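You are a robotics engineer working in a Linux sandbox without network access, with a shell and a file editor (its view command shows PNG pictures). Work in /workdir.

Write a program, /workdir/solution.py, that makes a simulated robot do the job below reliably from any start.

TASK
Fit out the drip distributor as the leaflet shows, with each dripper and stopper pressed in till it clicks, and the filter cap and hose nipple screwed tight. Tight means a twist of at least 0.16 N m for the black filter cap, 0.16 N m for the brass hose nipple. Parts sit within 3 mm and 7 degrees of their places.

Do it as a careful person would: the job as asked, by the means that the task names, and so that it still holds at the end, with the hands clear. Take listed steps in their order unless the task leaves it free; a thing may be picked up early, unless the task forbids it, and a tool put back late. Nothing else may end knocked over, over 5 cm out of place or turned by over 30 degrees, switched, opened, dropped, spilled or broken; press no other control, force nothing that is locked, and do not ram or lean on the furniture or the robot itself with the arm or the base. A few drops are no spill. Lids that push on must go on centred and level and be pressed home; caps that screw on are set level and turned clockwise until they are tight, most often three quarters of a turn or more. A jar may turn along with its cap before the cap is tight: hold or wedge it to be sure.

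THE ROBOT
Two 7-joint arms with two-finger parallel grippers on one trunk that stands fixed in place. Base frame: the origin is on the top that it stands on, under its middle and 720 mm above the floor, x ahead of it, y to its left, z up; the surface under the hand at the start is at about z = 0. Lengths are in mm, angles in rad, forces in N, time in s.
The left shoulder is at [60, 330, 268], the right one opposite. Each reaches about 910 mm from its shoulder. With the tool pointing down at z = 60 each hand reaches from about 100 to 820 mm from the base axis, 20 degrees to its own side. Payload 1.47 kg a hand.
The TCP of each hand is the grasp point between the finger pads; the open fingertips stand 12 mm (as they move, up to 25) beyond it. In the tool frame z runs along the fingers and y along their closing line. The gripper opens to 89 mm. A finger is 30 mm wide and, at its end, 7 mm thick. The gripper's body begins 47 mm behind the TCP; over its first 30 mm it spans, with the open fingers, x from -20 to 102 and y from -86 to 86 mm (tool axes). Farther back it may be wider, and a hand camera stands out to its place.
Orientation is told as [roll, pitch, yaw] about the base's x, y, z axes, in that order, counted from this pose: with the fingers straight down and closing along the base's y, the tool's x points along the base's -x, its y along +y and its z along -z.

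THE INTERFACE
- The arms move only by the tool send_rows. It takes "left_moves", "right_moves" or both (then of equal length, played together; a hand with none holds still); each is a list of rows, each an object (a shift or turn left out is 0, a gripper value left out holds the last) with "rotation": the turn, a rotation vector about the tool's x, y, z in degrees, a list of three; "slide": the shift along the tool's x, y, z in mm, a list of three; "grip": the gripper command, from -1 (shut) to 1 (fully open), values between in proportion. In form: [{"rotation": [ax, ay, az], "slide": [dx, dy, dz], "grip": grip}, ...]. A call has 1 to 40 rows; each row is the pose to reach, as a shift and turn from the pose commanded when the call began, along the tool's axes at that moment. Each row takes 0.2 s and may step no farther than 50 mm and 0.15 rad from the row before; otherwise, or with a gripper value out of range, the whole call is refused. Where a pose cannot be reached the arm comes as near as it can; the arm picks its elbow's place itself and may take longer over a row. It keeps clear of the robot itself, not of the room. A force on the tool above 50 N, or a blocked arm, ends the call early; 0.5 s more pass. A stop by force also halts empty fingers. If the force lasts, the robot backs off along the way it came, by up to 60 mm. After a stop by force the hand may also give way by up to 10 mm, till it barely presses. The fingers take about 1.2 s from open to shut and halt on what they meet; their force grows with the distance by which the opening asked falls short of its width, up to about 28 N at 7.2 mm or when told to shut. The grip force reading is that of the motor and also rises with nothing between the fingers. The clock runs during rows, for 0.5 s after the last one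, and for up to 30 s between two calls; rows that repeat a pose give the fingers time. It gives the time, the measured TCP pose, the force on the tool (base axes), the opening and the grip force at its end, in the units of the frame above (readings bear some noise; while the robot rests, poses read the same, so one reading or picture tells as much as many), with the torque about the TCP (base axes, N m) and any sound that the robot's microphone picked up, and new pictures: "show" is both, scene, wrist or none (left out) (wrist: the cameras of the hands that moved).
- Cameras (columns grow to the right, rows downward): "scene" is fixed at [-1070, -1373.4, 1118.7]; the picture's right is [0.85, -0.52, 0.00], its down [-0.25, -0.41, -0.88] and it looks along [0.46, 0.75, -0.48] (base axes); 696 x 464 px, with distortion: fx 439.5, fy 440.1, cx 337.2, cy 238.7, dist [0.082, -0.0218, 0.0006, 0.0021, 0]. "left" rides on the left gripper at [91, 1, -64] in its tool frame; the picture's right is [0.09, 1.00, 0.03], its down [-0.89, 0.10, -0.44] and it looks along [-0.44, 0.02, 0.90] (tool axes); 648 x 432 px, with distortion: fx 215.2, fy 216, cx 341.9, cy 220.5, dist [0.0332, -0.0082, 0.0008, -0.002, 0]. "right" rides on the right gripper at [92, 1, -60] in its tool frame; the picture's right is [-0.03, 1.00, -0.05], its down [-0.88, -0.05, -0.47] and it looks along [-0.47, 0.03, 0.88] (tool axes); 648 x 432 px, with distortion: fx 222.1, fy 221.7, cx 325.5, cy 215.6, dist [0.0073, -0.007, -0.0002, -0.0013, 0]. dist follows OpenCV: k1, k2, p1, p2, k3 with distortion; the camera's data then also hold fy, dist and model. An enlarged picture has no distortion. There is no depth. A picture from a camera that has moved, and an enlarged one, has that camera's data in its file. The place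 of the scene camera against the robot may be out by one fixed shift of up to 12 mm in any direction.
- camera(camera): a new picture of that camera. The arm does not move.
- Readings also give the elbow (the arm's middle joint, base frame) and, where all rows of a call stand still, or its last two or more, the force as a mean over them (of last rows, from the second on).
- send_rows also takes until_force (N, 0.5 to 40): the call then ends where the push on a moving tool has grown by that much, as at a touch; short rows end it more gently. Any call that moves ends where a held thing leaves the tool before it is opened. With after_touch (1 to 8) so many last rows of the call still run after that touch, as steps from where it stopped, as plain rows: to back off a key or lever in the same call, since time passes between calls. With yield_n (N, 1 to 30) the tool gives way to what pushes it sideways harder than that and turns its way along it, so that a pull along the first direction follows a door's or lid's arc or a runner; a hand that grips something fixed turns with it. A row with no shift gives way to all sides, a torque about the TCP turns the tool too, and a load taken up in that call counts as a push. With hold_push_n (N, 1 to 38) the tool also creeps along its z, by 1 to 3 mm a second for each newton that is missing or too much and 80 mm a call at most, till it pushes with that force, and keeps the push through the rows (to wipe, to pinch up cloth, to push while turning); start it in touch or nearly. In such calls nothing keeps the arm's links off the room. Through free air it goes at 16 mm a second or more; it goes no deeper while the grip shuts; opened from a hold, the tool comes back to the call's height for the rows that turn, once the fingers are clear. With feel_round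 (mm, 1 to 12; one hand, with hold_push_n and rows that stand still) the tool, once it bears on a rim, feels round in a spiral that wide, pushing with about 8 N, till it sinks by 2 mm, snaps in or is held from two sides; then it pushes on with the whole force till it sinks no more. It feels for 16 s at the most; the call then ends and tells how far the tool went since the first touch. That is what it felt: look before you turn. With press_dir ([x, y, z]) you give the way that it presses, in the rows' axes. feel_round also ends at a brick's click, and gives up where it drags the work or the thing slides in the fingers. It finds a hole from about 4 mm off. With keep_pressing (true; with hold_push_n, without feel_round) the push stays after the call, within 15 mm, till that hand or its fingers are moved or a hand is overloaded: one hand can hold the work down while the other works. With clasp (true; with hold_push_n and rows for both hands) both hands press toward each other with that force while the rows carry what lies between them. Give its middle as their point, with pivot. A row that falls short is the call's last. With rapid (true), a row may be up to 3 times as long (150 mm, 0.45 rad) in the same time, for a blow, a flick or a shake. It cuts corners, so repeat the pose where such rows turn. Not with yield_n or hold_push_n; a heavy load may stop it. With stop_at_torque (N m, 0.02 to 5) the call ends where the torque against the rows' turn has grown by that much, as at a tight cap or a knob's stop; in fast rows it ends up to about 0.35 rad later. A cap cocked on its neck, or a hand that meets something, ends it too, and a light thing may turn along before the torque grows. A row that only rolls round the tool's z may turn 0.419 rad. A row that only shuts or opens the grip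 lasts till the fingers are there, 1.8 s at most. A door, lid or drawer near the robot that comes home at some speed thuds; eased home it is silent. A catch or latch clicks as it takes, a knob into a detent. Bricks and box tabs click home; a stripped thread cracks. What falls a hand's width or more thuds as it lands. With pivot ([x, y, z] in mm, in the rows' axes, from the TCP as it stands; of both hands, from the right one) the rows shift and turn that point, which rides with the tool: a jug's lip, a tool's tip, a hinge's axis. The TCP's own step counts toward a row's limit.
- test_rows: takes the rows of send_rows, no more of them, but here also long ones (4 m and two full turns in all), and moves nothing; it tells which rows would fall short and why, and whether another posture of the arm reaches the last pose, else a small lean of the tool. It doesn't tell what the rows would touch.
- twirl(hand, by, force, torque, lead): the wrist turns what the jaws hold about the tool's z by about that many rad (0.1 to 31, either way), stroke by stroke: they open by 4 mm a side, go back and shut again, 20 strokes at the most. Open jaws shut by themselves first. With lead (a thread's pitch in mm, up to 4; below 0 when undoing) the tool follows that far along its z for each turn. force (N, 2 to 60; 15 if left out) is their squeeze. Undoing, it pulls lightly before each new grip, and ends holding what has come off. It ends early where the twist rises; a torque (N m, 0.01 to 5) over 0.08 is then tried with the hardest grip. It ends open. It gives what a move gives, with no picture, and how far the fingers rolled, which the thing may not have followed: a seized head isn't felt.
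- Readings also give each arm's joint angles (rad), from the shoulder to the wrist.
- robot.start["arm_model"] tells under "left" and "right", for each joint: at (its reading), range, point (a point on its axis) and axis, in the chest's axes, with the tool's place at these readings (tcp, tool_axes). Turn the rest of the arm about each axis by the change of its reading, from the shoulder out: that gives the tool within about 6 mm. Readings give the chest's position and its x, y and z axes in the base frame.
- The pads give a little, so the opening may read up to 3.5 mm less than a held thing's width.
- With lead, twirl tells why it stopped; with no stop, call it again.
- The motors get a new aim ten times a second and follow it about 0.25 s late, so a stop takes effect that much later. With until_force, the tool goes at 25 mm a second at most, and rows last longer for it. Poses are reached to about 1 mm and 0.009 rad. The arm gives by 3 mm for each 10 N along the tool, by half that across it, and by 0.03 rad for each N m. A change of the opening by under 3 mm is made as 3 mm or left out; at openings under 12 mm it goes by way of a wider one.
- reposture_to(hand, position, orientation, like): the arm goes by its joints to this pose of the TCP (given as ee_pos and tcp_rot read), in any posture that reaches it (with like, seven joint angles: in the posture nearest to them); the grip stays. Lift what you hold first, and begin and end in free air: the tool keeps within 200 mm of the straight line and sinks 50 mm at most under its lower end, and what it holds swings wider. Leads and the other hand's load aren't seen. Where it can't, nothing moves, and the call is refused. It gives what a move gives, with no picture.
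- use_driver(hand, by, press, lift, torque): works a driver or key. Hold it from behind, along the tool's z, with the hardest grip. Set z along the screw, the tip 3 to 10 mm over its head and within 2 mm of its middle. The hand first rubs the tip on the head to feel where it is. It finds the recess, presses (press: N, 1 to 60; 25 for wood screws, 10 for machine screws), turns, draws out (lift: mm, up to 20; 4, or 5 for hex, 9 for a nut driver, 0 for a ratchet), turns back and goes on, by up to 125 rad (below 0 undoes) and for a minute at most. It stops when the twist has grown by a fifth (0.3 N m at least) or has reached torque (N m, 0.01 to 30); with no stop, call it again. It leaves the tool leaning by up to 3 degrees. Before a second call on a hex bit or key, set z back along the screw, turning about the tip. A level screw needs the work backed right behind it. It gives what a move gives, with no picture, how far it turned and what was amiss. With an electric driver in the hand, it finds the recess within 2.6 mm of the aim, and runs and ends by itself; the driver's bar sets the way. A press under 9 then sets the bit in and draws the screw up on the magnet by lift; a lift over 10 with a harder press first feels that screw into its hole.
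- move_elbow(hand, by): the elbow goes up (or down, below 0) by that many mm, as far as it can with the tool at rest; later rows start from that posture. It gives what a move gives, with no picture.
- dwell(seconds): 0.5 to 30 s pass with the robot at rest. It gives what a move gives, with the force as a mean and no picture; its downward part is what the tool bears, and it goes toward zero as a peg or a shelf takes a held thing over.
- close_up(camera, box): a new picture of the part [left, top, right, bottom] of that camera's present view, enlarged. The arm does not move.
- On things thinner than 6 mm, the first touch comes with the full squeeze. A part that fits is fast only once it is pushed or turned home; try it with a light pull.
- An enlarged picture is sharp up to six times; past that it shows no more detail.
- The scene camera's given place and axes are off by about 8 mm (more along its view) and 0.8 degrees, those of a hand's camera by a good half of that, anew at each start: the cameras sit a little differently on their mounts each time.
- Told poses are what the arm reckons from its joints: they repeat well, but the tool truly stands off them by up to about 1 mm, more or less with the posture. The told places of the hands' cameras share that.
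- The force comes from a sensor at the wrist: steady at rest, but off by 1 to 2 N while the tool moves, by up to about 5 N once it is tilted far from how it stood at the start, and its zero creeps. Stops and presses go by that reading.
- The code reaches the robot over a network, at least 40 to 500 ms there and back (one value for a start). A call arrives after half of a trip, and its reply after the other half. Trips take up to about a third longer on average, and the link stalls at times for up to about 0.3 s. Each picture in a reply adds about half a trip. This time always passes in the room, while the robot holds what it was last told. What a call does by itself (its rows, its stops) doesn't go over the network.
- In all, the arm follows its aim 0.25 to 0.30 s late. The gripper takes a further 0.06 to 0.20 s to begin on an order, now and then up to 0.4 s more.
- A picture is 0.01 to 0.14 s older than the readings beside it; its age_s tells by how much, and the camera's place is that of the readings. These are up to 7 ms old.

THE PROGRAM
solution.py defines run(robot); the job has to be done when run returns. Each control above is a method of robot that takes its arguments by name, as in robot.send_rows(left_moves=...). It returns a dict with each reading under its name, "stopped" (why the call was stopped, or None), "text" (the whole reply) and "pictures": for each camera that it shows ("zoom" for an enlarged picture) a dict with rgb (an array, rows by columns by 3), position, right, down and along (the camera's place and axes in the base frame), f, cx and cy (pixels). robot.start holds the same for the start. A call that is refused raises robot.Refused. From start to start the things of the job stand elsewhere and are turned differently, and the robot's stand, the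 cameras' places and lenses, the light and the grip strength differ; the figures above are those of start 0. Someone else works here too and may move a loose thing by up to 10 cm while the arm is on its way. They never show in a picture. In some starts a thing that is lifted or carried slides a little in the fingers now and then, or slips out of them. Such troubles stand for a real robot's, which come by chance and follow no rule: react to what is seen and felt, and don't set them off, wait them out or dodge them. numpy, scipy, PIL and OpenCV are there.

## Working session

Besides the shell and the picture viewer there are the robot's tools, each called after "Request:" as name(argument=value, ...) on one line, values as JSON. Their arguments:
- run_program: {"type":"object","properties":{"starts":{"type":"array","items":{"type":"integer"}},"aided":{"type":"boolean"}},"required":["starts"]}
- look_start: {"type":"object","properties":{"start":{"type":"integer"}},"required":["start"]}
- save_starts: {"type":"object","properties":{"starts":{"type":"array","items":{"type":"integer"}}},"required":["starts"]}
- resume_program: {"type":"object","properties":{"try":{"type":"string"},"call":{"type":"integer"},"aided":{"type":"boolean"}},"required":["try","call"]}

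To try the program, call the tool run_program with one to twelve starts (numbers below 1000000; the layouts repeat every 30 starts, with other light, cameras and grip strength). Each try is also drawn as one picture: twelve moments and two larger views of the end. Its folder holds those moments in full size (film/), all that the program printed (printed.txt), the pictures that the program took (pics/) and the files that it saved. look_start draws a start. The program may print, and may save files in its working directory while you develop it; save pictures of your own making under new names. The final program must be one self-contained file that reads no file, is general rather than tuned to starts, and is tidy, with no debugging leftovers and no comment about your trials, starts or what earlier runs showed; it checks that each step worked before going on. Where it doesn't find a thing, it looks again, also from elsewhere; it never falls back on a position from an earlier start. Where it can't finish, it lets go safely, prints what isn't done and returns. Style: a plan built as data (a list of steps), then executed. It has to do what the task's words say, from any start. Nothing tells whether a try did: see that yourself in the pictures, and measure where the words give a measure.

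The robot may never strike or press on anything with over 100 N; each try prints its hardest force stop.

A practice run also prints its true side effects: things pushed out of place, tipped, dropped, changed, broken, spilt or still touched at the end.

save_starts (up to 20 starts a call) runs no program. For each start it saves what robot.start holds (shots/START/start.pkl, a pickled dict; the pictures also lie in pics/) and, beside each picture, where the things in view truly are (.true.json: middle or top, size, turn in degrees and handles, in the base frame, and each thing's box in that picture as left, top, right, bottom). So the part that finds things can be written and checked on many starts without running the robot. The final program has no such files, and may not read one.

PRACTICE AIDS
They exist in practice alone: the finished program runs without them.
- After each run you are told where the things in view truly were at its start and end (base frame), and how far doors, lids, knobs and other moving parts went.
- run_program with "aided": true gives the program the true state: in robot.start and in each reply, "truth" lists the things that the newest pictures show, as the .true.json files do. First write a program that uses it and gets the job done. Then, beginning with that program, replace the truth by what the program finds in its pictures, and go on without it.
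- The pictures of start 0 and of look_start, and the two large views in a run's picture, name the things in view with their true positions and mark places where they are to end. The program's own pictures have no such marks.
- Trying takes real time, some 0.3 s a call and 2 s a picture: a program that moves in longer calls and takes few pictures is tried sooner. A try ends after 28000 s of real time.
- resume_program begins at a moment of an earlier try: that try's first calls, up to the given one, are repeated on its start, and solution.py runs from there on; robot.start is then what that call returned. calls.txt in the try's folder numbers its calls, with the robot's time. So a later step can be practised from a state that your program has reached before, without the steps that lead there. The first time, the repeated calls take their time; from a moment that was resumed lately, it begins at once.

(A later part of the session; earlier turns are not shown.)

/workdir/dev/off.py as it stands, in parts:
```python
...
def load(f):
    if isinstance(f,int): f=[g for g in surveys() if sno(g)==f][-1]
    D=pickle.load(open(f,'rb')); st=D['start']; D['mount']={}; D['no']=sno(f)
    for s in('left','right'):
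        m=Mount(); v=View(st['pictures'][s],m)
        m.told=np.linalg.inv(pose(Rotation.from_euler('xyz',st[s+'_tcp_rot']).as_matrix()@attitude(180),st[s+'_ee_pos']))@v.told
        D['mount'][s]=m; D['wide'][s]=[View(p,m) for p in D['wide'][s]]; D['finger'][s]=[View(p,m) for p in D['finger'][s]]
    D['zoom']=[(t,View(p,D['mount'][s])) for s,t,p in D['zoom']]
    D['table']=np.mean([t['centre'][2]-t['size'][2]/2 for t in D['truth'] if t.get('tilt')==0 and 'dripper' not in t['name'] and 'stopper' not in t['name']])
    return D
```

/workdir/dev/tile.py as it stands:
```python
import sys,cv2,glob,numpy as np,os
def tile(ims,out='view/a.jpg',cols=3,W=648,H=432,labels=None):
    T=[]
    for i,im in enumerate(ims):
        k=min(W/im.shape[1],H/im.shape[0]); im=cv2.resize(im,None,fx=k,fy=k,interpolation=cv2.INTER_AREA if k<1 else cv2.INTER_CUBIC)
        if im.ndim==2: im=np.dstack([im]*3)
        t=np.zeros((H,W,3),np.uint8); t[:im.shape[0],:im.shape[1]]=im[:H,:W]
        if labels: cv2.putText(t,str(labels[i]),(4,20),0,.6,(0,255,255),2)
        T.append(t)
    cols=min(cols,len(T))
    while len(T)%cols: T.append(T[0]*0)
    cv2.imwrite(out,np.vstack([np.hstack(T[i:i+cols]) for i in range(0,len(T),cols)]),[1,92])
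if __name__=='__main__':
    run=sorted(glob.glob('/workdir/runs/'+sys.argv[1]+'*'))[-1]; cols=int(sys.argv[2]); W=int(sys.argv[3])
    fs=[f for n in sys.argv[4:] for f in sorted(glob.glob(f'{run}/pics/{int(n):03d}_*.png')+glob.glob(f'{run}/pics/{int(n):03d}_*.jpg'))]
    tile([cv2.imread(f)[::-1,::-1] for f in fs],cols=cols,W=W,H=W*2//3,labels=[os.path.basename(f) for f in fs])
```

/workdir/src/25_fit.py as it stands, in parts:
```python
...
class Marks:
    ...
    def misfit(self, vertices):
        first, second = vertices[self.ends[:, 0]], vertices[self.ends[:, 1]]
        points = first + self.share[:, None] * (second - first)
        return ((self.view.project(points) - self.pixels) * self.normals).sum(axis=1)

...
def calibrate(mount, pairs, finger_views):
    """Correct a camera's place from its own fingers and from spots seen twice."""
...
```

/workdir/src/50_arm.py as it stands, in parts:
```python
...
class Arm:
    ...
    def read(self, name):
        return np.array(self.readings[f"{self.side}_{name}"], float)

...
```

```bash
cd /workdir; cat >> dev/off.py <<'E'
def draw(marks,verts=None,im=None,gam=1):
    im=(255*(marks.view.rgb[:,:,::-1]/255.)**gam).astype('uint8') if im is None else im
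    for p in marks.pixels: cv2.circle(im,tuple(np.round(p).astype(int).tolist()),1,(0,0,255),-1)
    if verts is not None:
        for p in marks.pixels+marks.misfit(verts)[:,None]*marks.normals: cv2.circle(im,tuple(np.round(p).astype(int).tolist()),1,(0,255,0),-1)
    return im
E
sed -i "s/D\['table'\]=np.mean/D['table']=np.median/" dev/off.py
cat > dev/t2.py <<'E'
exec(open('dev/off.py').read())
ims=[]
for n,s in((28,'left'),(3,'right'),(21,'right')):
    D=load(n); m=D['mount'][s]; F=list(zip((-1,1,-1,1),D['finger'][s])); v,fi=calibrate(m,[],F)
    ims+=[draw(a,b,gam=.6) for a,b in fi]
    print(D['start'][s+'_width'],[round(t['centre'][2]-t['size'][2]/2,1) for t in D['truth'] if t.get('tilt')==0])
tile(ims,cols=4,W=480,H=320)
E
python3 dev/t2.py
```

```text
88.8 [-3.0, -3.0, -2.5, -2.5, -2.0, -3.0, -2.5, -2.0, -2.0, -2.5, -3.0, -2.0, -2.5]
88.7 [-6.5, -5.5, -6.5, -6.5, -6.0, -6.0, -5.5, -5.5, -5.5, -6.5, -6.5, -6.5, 0.0, 0.0]
88.7 [-9.0, -10.0, -9.0, -9.5, -9.5, -9.5, -10.0, -9.5, -9.5, -9.5, -10.0, -9.5, -10.0, -10.0]
```

View /workdir/view/a.jpg

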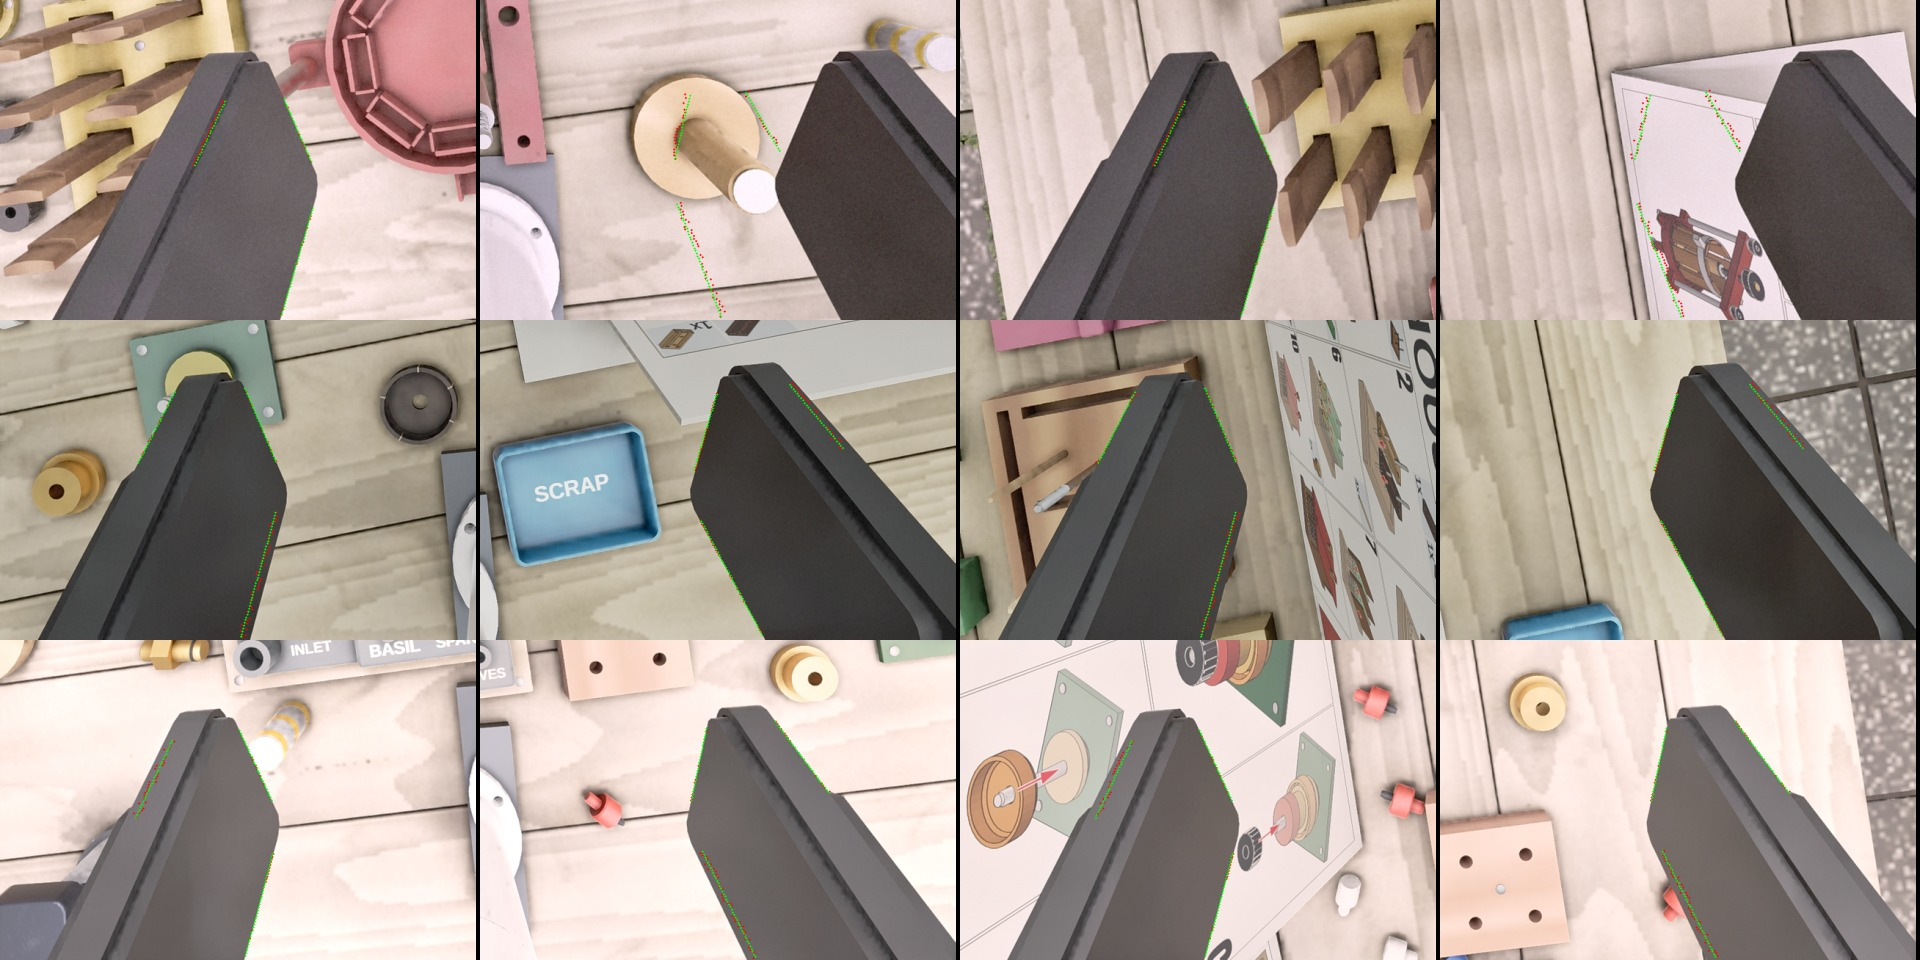

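```bash
cd /workdir && ls -la . src dev runs | head -120
```

```text
.:
total 44
drwxr-xr-x  9 agent agent 4096 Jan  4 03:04 .
drwxr-xr-x 22 root  root  4096 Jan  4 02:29 ..
drwxr-xr-x  2 agent agent 4096 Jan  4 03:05 dev
drwxr-xr-x  2 agent agent 4096 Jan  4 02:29 pics
drwxr-xr-x 20 agent agent 4096 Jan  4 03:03 runs
drwxr-xr-x 52 agent agent 4096 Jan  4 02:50 shots
-rw-r--r--  1 agent agent   47 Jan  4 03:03 solution.py
drwxr-xr-x  2 agent agent 4096 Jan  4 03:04 src
drwxr-xr-x  3 agent agent 4096 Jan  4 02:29 start0
drwxr-xr-x  2 agent agent 4096 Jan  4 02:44 view

dev:
total 72
drwxr-xr-x 2 agent agent 4096 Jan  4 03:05 .
drwxr-xr-x 9 agent agent 4096 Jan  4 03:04 ..
-rw-r--r-- 1 agent agent 1384 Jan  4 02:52 hand.py
-rw-r--r-- 1 agent agent 2157 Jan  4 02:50 kin0.py
-rw-r--r-- 1 agent agent 1279 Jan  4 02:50 leaf.py
-rw-r--r-- 1 agent agent 1057 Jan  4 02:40 mont.py
-rw-r--r-- 1 agent agent 1752 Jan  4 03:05 off.py
-rw-r--r-- 1 agent agent 1211 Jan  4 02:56 ortho.py
-rw-r--r-- 1 agent agent  873 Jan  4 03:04 t1.py
-rw-r--r-- 1 agent agent  371 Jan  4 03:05 t2.py
-rw-r--r-- 1 agent agent 1032 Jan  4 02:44 tile.py
-rw-r--r-- 1 agent agent  614 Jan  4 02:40 truth.py
-rw-r--r-- 1 agent agent 1120 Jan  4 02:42 x1.py
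-rw-r--r-- 1 agent agent 1397 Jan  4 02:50 x2.py
-rw-r--r-- 1 agent agent 1421 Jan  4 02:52 x3.py
-rw-r--r-- 1 agent agent 2156 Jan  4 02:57 x4.py
-rw-r--r-- 1 agent agent   47 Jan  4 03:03 x5.py
-rw-r--r-- 1 agent agent 2697 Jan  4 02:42 xlib.py

runs:
total 80
drwxr-xr-x 20 agent agent 4096 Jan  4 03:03 .
drwxr-xr-x  9 agent agent 4096 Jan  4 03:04 ..
drwxr-xr-x  3 agent agent 4096 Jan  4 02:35 002_start1
drwxr-xr-x  4 agent agent 4096 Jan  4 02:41 004_start7
drwxr-xr-x  4 agent agent 4096 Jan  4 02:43 005_start0
drwxr-xr-x  4 agent agent 4096 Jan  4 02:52 007_start7
drwxr-xr-x  4 agent agent 4096 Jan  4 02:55 008_start7
drwxr-xr-x  4 agent agent 4096 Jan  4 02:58 009_start0
drwxr-xr-x  4 agent agent 4096 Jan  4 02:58 009_start1
drwxr-xr-x  4 agent agent 4096 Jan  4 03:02 010_start15
drwxr-xr-x  4 agent agent 4096 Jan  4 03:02 010_start16
drwxr-xr-x  4 agent agent 4096 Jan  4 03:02 010_start21
drwxr-xr-x  4 agent agent 4096 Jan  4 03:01 010_start25
drwxr-xr-x  4 agent agent 4096 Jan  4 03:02 010_start28
drwxr-xr-x  4 agent agent 4096 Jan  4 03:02 010_start3
drwxr-xr-x  4 agent agent 4096 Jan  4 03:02 010_start5
drwxr-xr-x  4 agent agent 4096 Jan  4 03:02 010_start7
drwxr-xr-x  4 agent agent 4096 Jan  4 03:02 010_start8
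drwxr-xr-x  4 agent agent 4096 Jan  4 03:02 010_start9
drwxr-xr-x  3 agent agent 4096 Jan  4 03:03 011_start25

src:
total 44
drwxr-xr-x 2 agent agent 4096 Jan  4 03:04 .
drwxr-xr-x 9 agent agent 4096 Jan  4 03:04 ..
-rw-r--r-- 1 agent agent 2142 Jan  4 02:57 00_head.py
-rw-r--r-- 1 agent agent 7576 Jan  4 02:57 10_kin.py
-rw-r--r-- 1 agent agent 2857 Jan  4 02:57 20_cam.py
-rw-r--r-- 1 agent agent 7066 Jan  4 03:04 25_fit.py
-rw-r--r-- 1 agent agent 9213 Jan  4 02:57 50_arm.py
```

```bash
cd /workdir && cat src/00_head.py src/10_kin.py src/20_cam.py
```

```text
"""Fit out the drip distributor as its leaflet shows.

Lengths are in mm, forces in N.  Poses are 4x4 matrices in the base frame.  The plan
(PLAN, at the end of the file) is a list of steps that the Fitter carries out in order.
"""
import itertools
from dataclasses import dataclass, field, replace

import cv2
import numpy as np
from scipy import ndimage
from scipy.optimize import least_squares
from scipy.spatial import cKDTree
from scipy.spatial.transform import Rotation


class Trouble(Exception):
    """An action did not work; the step it belongs to may be tried again."""


# ---------------------------------------------------------------- geometry

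UP = np.array([0.0, 0.0, 1.0])


def norm(v):
    return np.linalg.norm(v, axis=-1)


def unit(v):
    return v / np.maximum(norm(v), 1e-9)[..., None]


def pose(rotation=np.eye(3), position=(0.0, 0.0, 0.0)):
    result = np.eye(4)
    result[:3, :3], result[:3, 3] = rotation, position
    return result


def shifted(frame, by):
    return pose(frame[:3, :3], frame[:3, 3] + by)


def to_base(frame, points):
    return points @ frame[:3, :3].T + frame[:3, 3]


def to_local(frame, points):
    return (points - frame[:3, 3]) @ frame[:3, :3]


def turn(vector):
    return Rotation.from_rotvec(vector).as_matrix()


def direction(heading, elevation=0.0):
    """Unit vector for a compass heading and an elevation, both in degrees."""
    h, e = np.radians([heading, elevation])
    return np.array([np.cos(h) * np.cos(e), np.sin(h) * np.cos(e), np.sin(e)])


def heading_of(vector):
    return float(np.degrees(np.arctan2(vector[1], vector[0])))


def elevation_of(vector):
    return float(np.degrees(np.arctan2(vector[2], norm(vector[:2]))))


def attitude(heading, lean=0.0):
    """Tool axes with the camera's side toward `heading`; a positive lean raises the camera."""
    return turn(UP * np.radians(heading)) @ turn([0, -np.radians(lean), 0]) @ np.diag([1.0, -1, -1])


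def frame_along(axis, position):
    """A frame with z along `axis` and a level x."""
    x = direction(heading_of(axis) + 90)
    return pose(np.column_stack([x, np.cross(axis, x), axis]), position)


# ---------------------------------------------------------------- the robot's shape

FULL_OPENING = 88.8
FINGER_HALF_WIDTH = 15.0
MAST = np.array([[0, 0, 25, 52], [40, 0, 85, 38], [-50, 0, 85, 42], [-130, 0, 850, 85]]
                + [[15 - 0.27 * h, 0, 100 + h, 26] for h in range(0, 700, 40)], float)


def fingertip(opening):
    """How far the fingertips stand beyond the TCP; they swing on links of 55 mm."""
    return np.sqrt(55.0 ** 2 - (opening / 2 - 8.9) ** 2) - 30.0


def hand_boxes(opening, camera):
    """The hand as boxes (low corner, high corner) in tool axes, for the half with y >= 0."""
    y, tip, (cx, _, cz) = opening / 2, fingertip(opening), camera
    return np.array([
        [[-15, y, tip - 42], [15, y + 6.5, tip]],
        [[-9, y, tip - 45], [9, y + 13, tip - 8]],
        [[-15, y, -47], [15, y + 15, tip - 40]],
        [[-8, y, -50], [8, y + 30, tip - 48]],
        [[-8, y, -70], [8, y + 48, tip - 60]],
        [[-24, 0, -80], [33, 52, -46]],
        [[-38, 0, -180], [38, 54, -80]],
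        [[-58, 0, -120], [-30, 19, -78]],
        [[30, 0, -128], [cx, 12, cz - 25]],
        [[cx - 22, 0, cz - 40], [cx + 10, 25, cz - 2]],
        [[cx, 0, cz - 40], [cx + 20, 25, cz - 14]],
        [[-42, 0, -290], [42, 42, -180]]])


def hand_balls(opening, camera):
    """The hand as balls (x, y, z, radius) in tool axes."""
    y, tip, (cx, cy, cz) = opening / 2, fingertip(opening), camera
    half = [[0, y + 4, tip - 14, 19], [0, y + 6, tip - 38, 18], [0, y + 30, tip - 66, 18],
            [4, 22, -78, 38], [0, 18, -122, 42]]
    rest = [[-40, 0, -99, 29], [cx, cy, cz - 20, 30], [55, 0, -112, 15],
            [0, 0, -165, 44], [0, 0, -205, 44], [0, 0, -248, 46]]
    return np.array(half + [[x, -y, z, r] for x, y, z, r in half] + rest, float)


def ball_gap(a, b):
    """Least gap between two sets of balls, for each posture in a batch."""
    apart = norm(a[..., :, None, :3] - b[..., None, :, :3])
    return (apart - a[..., :, None, 3] - b[..., None, :, 3]).min(axis=(-1, -2))


class Chain:
    """Kinematics of one arm, for batches of postures."""

    def __init__(self, start, side):
        model = start["arm_model"][side]
        chest = pose(np.array(start["chest axes"]).T, start["chest position"])
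        self.zero = np.array(model["at"])
        self.low, self.high = np.array(model["range"]).T
        self.points = to_base(chest, np.array(model["point"]))
        self.axes = unit(np.array(model["axis"]) @ chest[:3, :3].T)
        self.tool = chest @ pose(np.array(model["tool_axes"]).T, model["tcp"])
        self.cross = np.cross(np.eye(3), self.axes[:, None])
        self.column = np.array([[*self.points[0, :2], z, 54] for z in range(20, 270, 40)])
        self.seeds = np.random.default_rng(0).uniform(
            [-2.4, -1.3, -0.2, 0.6, -3.0, -1.5, 0], [2.4, 1.5, 0.2, 3.1, 3.0, 2.9, 0], (60000, 7))
        self.seed_tree = cKDTree(self._key(self.forward(self.seeds)[0]))

    @staticmethod
    def _key(tools):
        return np.hstack([tools[:, :3, 3] / 200 - 1.2 * tools[:, :3, 2], tools[:, :3, 2]])

    def forward(self, postures):
        """Tool poses, joint points and joint axes."""
        angles = (np.atleast_2d(postures) - self.zero)[..., None, None]
        rotation, shift, points, axes = np.eye(3)[None], np.zeros((len(angles), 3)), [], []
        for i, cross in enumerate(self.cross):
            points.append(rotation @ self.points[i] + shift)
            rotation = rotation @ (np.eye(3) + np.sin(angles[:, i]) * cross
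                                   + (1 - np.cos(angles[:, i])) * (cross @ cross))
            shift = points[-1] - rotation @ self.points[i]
            axes.append(rotation @ self.axes[i])
        motion = np.tile(np.eye(4), (len(angles), 1, 1))
        motion[:, :3, :3], motion[:, :3, 3] = rotation, shift
        return motion @ self.tool, np.stack(points, 1), np.stack(axes, 1)

    def follow(self, tools, postures, rounds=10, settle=0):
        """Postures near the given ones that reach the tool poses, and which of them do."""
        postures = np.array(postures, float)
        for step in range(rounds):
            now, points, axes = self.forward(postures)
            twist = np.cross(now[:, :3, :3], tools[:, :3, :3], axis=1).sum(axis=2) / 2
            error = np.hstack([(tools[:, :3, 3] - now[:, :3, 3]) / 300, twist])
            lever = now[:, None, :3, 3] - points
            jac_t = np.concatenate([np.cross(axes, lever) / 300, axes], axis=2)
            jac = jac_t.transpose(0, 2, 1)
            pull = np.zeros_like(postures)
            if step < settle:
                pull = np.clip(postures, self.low + 0.4, self.high - 0.4) - postures
                pull[:, 2] = -0.2 * postures[:, 2]
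            wanted = error[..., None] - jac @ pull[..., None]
            move = (jac_t @ np.linalg.solve(jac @ jac_t + 1e-3 * np.eye(6), wanted))[..., 0] + pull
            postures += move / np.maximum(1, np.abs(move).max(axis=1, keepdims=True) / 0.5)
        facing = (now[:, :3, :3] * tools[:, :3, :3]).sum(axis=(1, 2)) > 2.9
        return postures, (norm(error) < 2e-3) & facing & (self.slack(postures) > 0.1)

    def solve(self, tools, tries=5):
        """Distinct postures for a batch of tool poses, with the index of the pose of each."""
        nearest = self.seed_tree.query(self._key(tools), tries)[1].ravel()
        index = np.repeat(np.arange(len(tools)), tries)
        postures, tools = self.seeds[nearest], tools[index]
        now, _, axes = self.forward(postures)
        have, want = now[:, :3, 0], tools[:, :3, 0]
        postures[:, 6] = np.arctan2((np.cross(have, want) * axes[:, 6]).sum(1), (have * want).sum(1))
        postures, _ = self.follow(tools, postures, rounds=5)
        postures = (postures + np.pi) % (2 * np.pi) - np.pi
        postures, good = self.follow(tools, postures, rounds=12, settle=8)
        postures, index = postures[good], index[good]
        first = np.unique(np.column_stack([index, np.round(postures[:, 4:] / 1.5)]), axis=0,
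                          return_index=True)[1]
        return postures[first], index[first]

    def slack(self, postures):
        return np.minimum(postures - self.low, self.high - postures).min(axis=-1)

    def strain(self, postures):
        """How awkward postures are: near a joint's end, stretched, twisted or wrist in line."""
        return (6 * np.maximum(0, 0.45 - self.slack(postures)) + np.abs(postures[:, 2])
                + 6 * np.maximum(0, 1.0 - postures[:, 3])
                + 4 * np.maximum(0, 0.4 - np.abs(postures[:, 5])))

    def balls(self, postures, hand):
        """Balls round the upper arm, the forearm with the wrist, and the hand."""
        tools, points, axes = self.forward(postures)
        shoulder, top, elbow, wrist = (points[:, i] for i in (1, 2, 3, 5))
        root = wrist + axes[:, 4] * ((elbow - wrist) * axes[:, 4]).sum(1, keepdims=True)
        motor = shoulder + 85 * axes[:, 1]
        upper = [(shoulder + 40 * axes[:, 1], 50)]
        upper += [(motor + t * (top - motor), 50) for t in np.linspace(0, 1, 6)]
        upper += [(elbow + side * axes[:, 3], 52) for side in (-50, 50)]
        fore = [(root + t * (wrist - root), 46) for t in np.linspace(0, 0.87, 8)]
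        fore += [(wrist + side * axes[:, 5], 38) for side in (-38, 0, 38)]

        def stack(balls):
            return np.stack([np.column_stack([c, np.full(len(c), r)]) for c, r in balls], axis=1)

        held = [(tools[:, :3, :3] @ ball[:3] + tools[:, :3, 3], ball[3]) for ball in hand]
        return stack(upper), stack(fore), stack(held)


# ---------------------------------------------------------------- cameras

class View:
    """One picture of a hand camera, with its lens and its corrected place."""

    def __init__(self, picture, mount):
        self.rgb = np.ascontiguousarray(picture["rgb"])
        self.size = np.array(self.rgb.shape[1::-1])
        axes = np.column_stack([picture[key] for key in ("right", "down", "along")])
        self.told = pose(Rotation.from_matrix(axes).as_matrix(), picture["position"])
        self.focal = np.array([picture["f"], picture.get("fy", picture["f"])])
        self.centre = np.array([picture["cx"], picture["cy"]])
        self.distortion = np.array(picture.get("dist", np.zeros(5)))
        self.mount = mount

    @property
    def pose(self):
        return self.told @ self.mount.correction

    @property
    def tool(self):
        return self.told @ np.linalg.inv(self.mount.told)

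    def _distort(self, flat):
        if not self.distortion.any():
            return flat
        k1, k2, p1, p2, k3 = self.distortion
        x, y = flat[..., 0], flat[..., 1]
        r2 = np.minimum(x * x + y * y, 4.0)
        gain = 1 + r2 * (k1 + r2 * (k2 + r2 * k3))
        return np.stack([x * gain + 2 * p1 * x * y + p2 * (r2 + 2 * x * x),
                         y * gain + 2 * p2 * x * y + p1 * (r2 + 2 * y * y)], axis=-1)

    def project(self, points):
        local = to_local(self.pose, points)
        flat = np.clip(local[..., :2] / np.maximum(local[..., 2:], 1e-3), -5, 5)
        return self._distort(flat) * self.focal + self.centre

    def bearings(self, pixels):
        """Unit rays through pixels, in the camera's own axes."""
        flat = seen = (np.asarray(pixels, float) - self.centre) / self.focal
        for _ in range(6):
            flat = flat + seen - self._distort(flat)
        return unit(np.concatenate([flat, np.ones_like(flat[..., :1])], axis=-1))

    def on_level(self, pixels, z):
        """Where the rays through pixels meet the level z."""
        eye, rays = self.pose[:3, 3], self.bearings(pixels) @ self.pose[:3, :3].T
        return eye + rays * (z - eye[2]) / np.minimum(rays[..., 2:], -1e-3)

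    def shows(self, points, border=0):
        pixels = self.project(points)
        return ((pixels >= border) & (pixels <= self.size - 1 - border)).all(axis=-1)

    def pixels_per_mm(self, point):
        return self.focal[0] / max(to_local(self.pose, point)[2], 1.0)


@dataclass
class Mount:
    """A camera's place on its hand as told, and the correction found for it."""
    told: np.ndarray = None
    correction: np.ndarray = field(default_factory=pose)


def sample(image, pixels):
    """Bilinear samples of an image at a two-dimensional array of pixels."""
    return cv2.remap(image, pixels.astype(np.float32), None, cv2.INTER_LINEAR,
                     borderMode=cv2.BORDER_REPLICATE)
```

```bash
cd /workdir && cat src/25_fit.py src/50_arm.py
```

```text
def hand_mask(view, opening, grow=2.0):
    """The pixels of a view that the camera's own hand covers."""
    mask = np.zeros(view.rgb.shape[:2], np.uint8)
    for (low, high), side in itertools.product(hand_boxes(opening, np.zeros(3))[:6], (1, -1)):
        corners = np.array(list(itertools.product(*zip(low - grow, high + grow)))) * [1, side, 1]
        fill_hull(mask, view.project(to_base(view.tool, corners)))
    return mask > 0


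def fill_hull(mask, pixels):
    cv2.fillConvexPoly(mask, cv2.convexHull(np.round(pixels * 8).astype(np.int32)), 1, shift=3)


def brightness(view):
    return view.rgb.astype(np.float32).mean(axis=2)


# ---------------------------------------------------------------- fitting outlines to pictures

@dataclass
class Marks:
    """Points on a model's edges, and where a picture shows those edges."""
    view: View
    ends: np.ndarray
    share: np.ndarray
    normals: np.ndarray
    pixels: np.ndarray
    strength: np.ndarray = None

    def only(self, keep):
        arrays = (self.ends, self.share, self.normals, self.pixels)
        return Marks(self.view, *(array[keep] for array in arrays))

    def misfit(self, vertices):
        first, second = vertices[self.ends[:, 0]], vertices[self.ends[:, 1]]
        points = first + self.share[:, None] * (second - first)
        return ((self.view.project(points) - self.pixels) * self.normals).sum(axis=1)

    def snap(self, image, reach):
        """Move the marks to the nearest clear edge: a fall outward, or in colour any change."""
        steps = np.arange(-reach - 1, reach + 2)
        profile = sample(image, self.pixels[:, None] + steps[:, None] * self.normals[:, None])
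        fall = profile[:, :-2] - profile[:, 2:]
        fall = norm(fall) if fall.ndim == 3 else fall
        near = np.exp(-0.7 * (steps[2:-2] / reach) ** 2)
        peak, rows = np.argmax(fall[:, 1:-1] * near, axis=1) + 1, np.arange(len(fall))
        before, top, after = (fall[rows, peak + i] for i in (-1, 0, 1))
        between = np.clip((after - before) / np.maximum(4 * top - 2 * (before + after), 1e-6), -1, 1)
        self.pixels = self.pixels + (peak - reach + between)[:, None] * self.normals
        self.strength = np.clip(top / max(np.median(top), 1e-6), 0, 1)
        return self


def marks_along(view, vertices, ends, spacing=4.0):
    """Marks spread along edges that have the model's inside on their right."""
    pixels = view.project(vertices)
    span = pixels[ends[:, 1]] - pixels[ends[:, 0]]
    length = np.cumsum(norm(span))
    along = np.arange(0, length[-1], min(spacing, length[-1] / 12))
    edge = np.searchsorted(length, along, side="right")
    share = 1 - (length[edge] - along) / norm(span)[edge]
    marks = Marks(view, ends[edge], share, unit(span[edge, ::-1] * [1, -1]),
                  pixels[ends[edge, 0]] + share[:, None] * span[edge])
    return marks.only(((marks.pixels > 3) & (marks.pixels < view.size - 4)).all(axis=1))


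def hull_marks(view, vertices, indices, spacing=4.0):
    """Marks round the outline of one convex piece of a model."""
    pixels = view.project(vertices[indices]).astype(np.float32)
    ring = np.asarray(indices)[cv2.convexHull(pixels, returnPoints=False).ravel()]
    return marks_along(view, vertices, np.column_stack([ring, np.roll(ring, -1)]), spacing)


def softened(residuals, scale):
    """Residuals whose squares grow only slowly beyond `scale`, so that outliers do no harm."""
    return np.sign(residuals) * scale * np.sqrt(np.log1p((residuals / scale) ** 2))


def minimise(residuals, values):
    return least_squares(lambda change: residuals(values + change - 1), np.ones(len(values)),
                         diff_step=1e-4, x_scale="jac", max_nfev=12, ftol=1e-4).x + values - 1


# ---------------------------------------------------------------- calibrating the hand cameras

def crossing(view_a, bearings_a, view_b, bearings_b):
    """Where pairs of rays pass each other, and the angle by which they miss."""
    (a, ray_a), (b, ray_b) = ((view.pose[:3, 3], bearings @ view.pose[:3, :3].T)
                              for view, bearings in ((view_a, bearings_a), (view_b, bearings_b)))
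    across = np.cross(ray_a, ray_b)
    reach = (np.cross(b - a, ray_b) * across).sum(axis=1) / np.maximum(norm(across) ** 2, 1e-9)
    return a + reach[:, None] * ray_a, unit(across) @ (b - a) / np.maximum(reach, 50)


def matched_features(views):
    """Spots seen in two views: a list of (view, bearings, other view, its bearings)."""
    sift, features, pairs = cv2.SIFT_create(2500, contrastThreshold=0.012), [], []
    for view in views:
        free = ~hand_mask(view, FULL_OPENING, grow=7.0)
        spots, looks = sift.detectAndCompute(cv2.cvtColor(view.rgb, cv2.COLOR_RGB2GRAY),
                                             free.astype(np.uint8))
        features.append((view, view.bearings(np.array([s.pt for s in spots]) - 0.25), looks))
    for (view_a, at_a, looks_a), (view_b, at_b, looks_b) in itertools.combinations(features, 2):
        matches = cv2.BFMatcher().knnMatch(looks_a, looks_b, k=2)
        index = np.array([(best.queryIdx, best.trainIdx) for best, second in matches
                          if best.distance < 0.8 * second.distance], int).reshape(-1, 2)
        points, miss = crossing(view_a, at_a[index[:, 0]], view_b, at_b[index[:, 1]])
        index = index[(np.abs(miss) < 0.05) & (points[:, 2] > -900) & (points[:, 2] < 330)]
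        if len(index) > 12:
            pairs.append((view_a, at_a[index[:, 0]], view_b, at_b[index[:, 1]]))
    return pairs


FT=[14.5,6.0,0.5]
def finger_edges(side):
    """The straight edges of an open finger's outline as the hand's camera sees it."""
    y, tip = FULL_OPENING / 2, fingertip(FULL_OPENING) - FT[2]
    ends = np.array([[-FT[0], y, tip - 30], [-FT[0], y, tip - 5], [-9, y, tip], [9, y, tip],
                     [15, y + FT[1], tip - 5], [15, y + FT[1], tip - 16]])
    return ends[::side] * [1, side, 1]


def calibrate(mount, pairs, finger_views):
    """Correct a camera's place from its own fingers and from spots seen twice."""
    def apply(values):
        mount.correction = pose(turn(np.radians(values[3:])), values[:3])

    def residuals(values):
        apply(values)
        parts = [values / [5, 5, 5, 0.5, 0.5, 0.5]]
        parts += [softened(crossing(*pair)[1] * 220, reach / 8) for pair in pairs]
        parts += [0.15 * marks.strength * softened(marks.misfit(edges), reach / 4)
                  for marks, edges in fingers]
        return np.concatenate(parts)

    values = np.zeros(6)
    for reach in (70, 35, 12, 4):
        apply(values)
        fingers = []
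        for side, view in finger_views:
            edges = to_base(view.tool, finger_edges(side))
            dark = -cv2.GaussianBlur(brightness(view), (0, 0), 1.5)
            marks = marks_along(view, edges, np.arange(6).reshape(3, 2))
            fingers.append((marks.snap(np.clip(dark, -90, -55) if reach > 20 else dark, reach), edges))
        values = minimise(residuals, values)
    apply(values)
    return values, fingers


# ---------------------------------------------------------------- moving an arm

class Arm:
    """One arm with its hand and camera; `readings` are shared with the other arm."""

    def __init__(self, robot, side, readings, room):
        self.robot, self.side, self.readings, self.room = robot, side, readings, room
        self.chain = Chain(robot.start, side)
        self.mount = Mount()
        self.lens = View(robot.start["pictures"][side], self.mount)
        self.mount.told = np.linalg.inv(self.tool) @ self.lens.told
        self.other = None
        self.load = np.zeros((0, 4))
        self.random = np.random.default_rng(1)

    def read(self, name):
        return np.array(self.readings[f"{self.side}_{name}"], float)

    @property
    def tool(self):
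        rotation = Rotation.from_euler("xyz", self.read("tcp_rot")).as_matrix()
        return pose(rotation @ attitude(180), self.read("ee_pos"))

    @property
    def posture(self):
        return self.read("joint angles")

    @property
    def opening(self):
        return float(self.read("width"))

    @property
    def camera(self):
        """The camera's pose in tool axes."""
        return self.mount.told @ self.mount.correction

    def call(self, control, **arguments):
        try:
            reply = getattr(self.robot, control)(**arguments)
        except self.robot.Refused as refusal:
            raise Trouble(f"{control} was refused: {refusal}") from refusal
        self.readings.update(reply)
        return reply

    # pictures

    def look(self):
        return View(self.call("camera", camera=self.side)["pictures"][self.side], self.mount)

    def close_up(self, point, span):
        """An enlarged picture that shows about `span` mm from top to bottom round a point."""
        self.lens.told = self.tool @ self.mount.told
        share = np.clip(span * self.lens.pixels_per_mm(point) / self.lens.size[1], 1 / 6, 0.9)
        half = self.lens.size * share / 2
        middle = np.clip(self.lens.project(point), half, self.lens.size - half)
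        box = [int(round(v)) for v in (*(middle - half), *(middle + half))]
        return View(self.call("close_up", camera=self.side, box=box)["pictures"]["zoom"], self.mount)

    # straight moves

    def send(self, rows, **options):
        return self.call("send_rows", **{f"{self.side}_moves": rows}, **options)

    def rows_to(self, target, step):
        way = np.linalg.inv(self.tool) @ target
        slide, spin = way[:3, 3], Rotation.from_matrix(way[:3, :3]).as_rotvec(degrees=True)
        count = int(np.clip(np.ceil(max(norm(slide) / step, norm(spin) / 7)), 1, 40))
        return [{"slide": (slide * t).tolist(), "rotation": (spin * t).tolist()}
                for t in np.arange(1, count + 1) / count]

    def move(self, target, step=25.0):
        """A straight move through free air."""
        reply = self.send(self.rows_to(target, step))
        if reply["stopped"] or norm(self.tool[:3, 3] - target[:3, 3]) > 5:
            raise Trouble(f"the {self.side} hand fell short: {reply['stopped'] or 'out of reach'}")

    def feel(self, target, force, step=4.0):
        """A straight move that ends at a touch; tells whether there was one."""
        return bool(self.send(self.rows_to(target, step), until_force=force)["stopped"])

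    def grip(self, opening):
        return self.send([{"grip": float(np.clip(2 * opening / FULL_OPENING - 1, -1, 1))}])

    # moves by the joints

    def balls(self, postures, opening=None):
        hand = hand_balls(self.opening if opening is None else opening, self.camera[:3, 3])
        return self.chain.balls(postures, np.vstack([hand, self.load]))

    def clearance(self, postures, opening=None, with_hand=True, other=None):
        """The least gap to the robot itself and to the room, for each posture."""
        upper, fore, hand = self.balls(postures, opening)
        other = self.other.balls(self.other.posture if other is None else other)
        fixed = np.vstack([MAST, self.other.chain.column] + [balls[0] for balls in other])
        outer = np.concatenate([fore[:, 5:], hand], axis=1)
        exposed = np.concatenate([upper[:, 4:], fore] + [hand] * with_hand, axis=1)
        return np.min([ball_gap(np.concatenate([upper, fore, hand], axis=1), fixed) - 5,
                       ball_gap(outer, self.chain.column), ball_gap(outer, upper[:, :5]) + 10,
                       self.room.ball_gap(exposed)], axis=0)

    def postures_for(self, tools, margin=10.0, **options):
        """Clear postures for a list of tool poses, with the index of the pose of each."""
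        postures, index = self.chain.solve(np.array(tools))
        clear = self.clearance(postures, **options) > margin if len(index) else []
        return postures[clear], index[clear]

    def _passable(self, start, end, margin):
        count = int(np.abs(end - start) @ [25, 25, 15, 20, 10, 10, 4]) + 3
        postures = np.linspace(start, end, count)
        return all(self.clearance(part).min() >= margin for part in (postures[1::5], postures))

    def _raised(self, posture):
        tool = self.chain.forward(posture)[0][0]
        tools = np.array([shifted(tool, UP * rise) for rise in (0, 50, 120, 240)])
        postures, good = self.chain.follow(tools, np.tile(posture, (len(tools), 1)))
        return [posture] + list(postures[1:][good[1:]])

    def _explore(self, start, goal, margin):
        """A way found by growing two random trees toward each other."""
        trees = [[[start]], [[goal]]]
        low = np.maximum(np.minimum(start, goal) - 0.9, self.chain.low + 0.1)
        high = np.minimum(np.maximum(start, goal) + 0.9, self.chain.high - 0.1)
        for attempt in range(500):
            tree, other = trees[attempt % 2], trees[1 - attempt % 2]
            aim = self.random.uniform(low, high)
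            branch = min(tree, key=lambda way: norm(way[-1] - aim))
            tip = branch[-1] + (aim - branch[-1]) * min(1.0, 0.7 / norm(aim - branch[-1]))
            if self._passable(branch[-1], tip, margin):
                tree.append(branch + [tip])
                rest = min(other, key=lambda way: norm(way[-1] - tip))
                if self._passable(tip, rest[-1], margin):
                    way = tree[-1] + rest[::-1]
                    return way[::-1] if attempt % 2 else way
        raise Trouble(f"no free way for the {self.side} arm")

    def way_to(self, goal):
        """Postures to pass, in straight lines of the joints, from here to the goal."""
        start = self.posture
        margin = min(14.0, self.clearance(np.array([start, goal])).min() - 2)
        pairs = itertools.product(enumerate(self._raised(start)), enumerate(self._raised(goal)))
        for (_, first), (_, last) in sorted(pairs, key=lambda pair: pair[0][0] + pair[1][0]):
            way = [start, first, last, goal]
            if all(self._passable(way[i], way[i + 1], margin) for i in (1, 0, 2)):
                break
        else:
            way = self._explore(start, goal, margin)
        short = [0]
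        while short[-1] < len(way) - 1:
            here = short[-1]
            short.append(next(i for i in range(len(way) - 1, here, -1)
                              if i == here + 1 or self._passable(way[here], way[i], margin)))
        return [way[i] for i in short]

    def _hop(self, start, end):
        """One move by the joints, in halves where the tool would swing wide or sag."""
        tools = self.chain.forward(np.linspace(start, end, 15))[0]
        track = tools[:, :3, 3]
        swing = norm(track - np.linspace(track[0], track[-1], 15)).max()
        if swing > 130 or track[:, 2].min() < min(track[0, 2], track[-1, 2]) - 25:
            self._hop(start, (start + end) / 2)
            return self._hop((start + end) / 2, end)
        angles = Rotation.from_matrix(tools[-1, :3, :3] @ attitude(180)).as_euler("xyz")
        reply = self.call("reposture_to", hand=self.side, position=track[-1].tolist(),
                          orientation=angles.tolist(), like=end.tolist())
        if reply["stopped"]:
            raise Trouble(f"the {self.side} arm was stopped: {reply['stopped']}")

    def travel(self, goal):
        if np.abs(goal - self.posture).max() > 0.02:
            way = self.way_to(goal)
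            for start, end in zip(way, way[1:]):
                self._hop(start, end)

    def travel_to_any(self, tools, extra_cost=None):
        """Go to the handiest of several tool poses; gives its index."""
        postures, index = self.postures_for(tools)
        if not len(index):
            raise Trouble(f"the {self.side} arm has no clear posture there")
        cost = self.chain.strain(postures) + 0.5 * np.abs(postures - self.posture).max(axis=1)
        best = np.argmin(cost if extra_cost is None else cost + np.asarray(extra_cost)[index])
        self.travel(postures[best])
        return index[best]

    def looking(self, eye, heading, slant=0.0):
        """The tool pose that puts the camera at `eye`, looking down but for a slant."""
        along = self.camera[:3, 2]
        rotation = attitude(heading, np.degrees(np.arctan2(-along[0], along[2])) - slant)
        return pose(rotation, eye - rotation @ self.camera[:3, 3])
```

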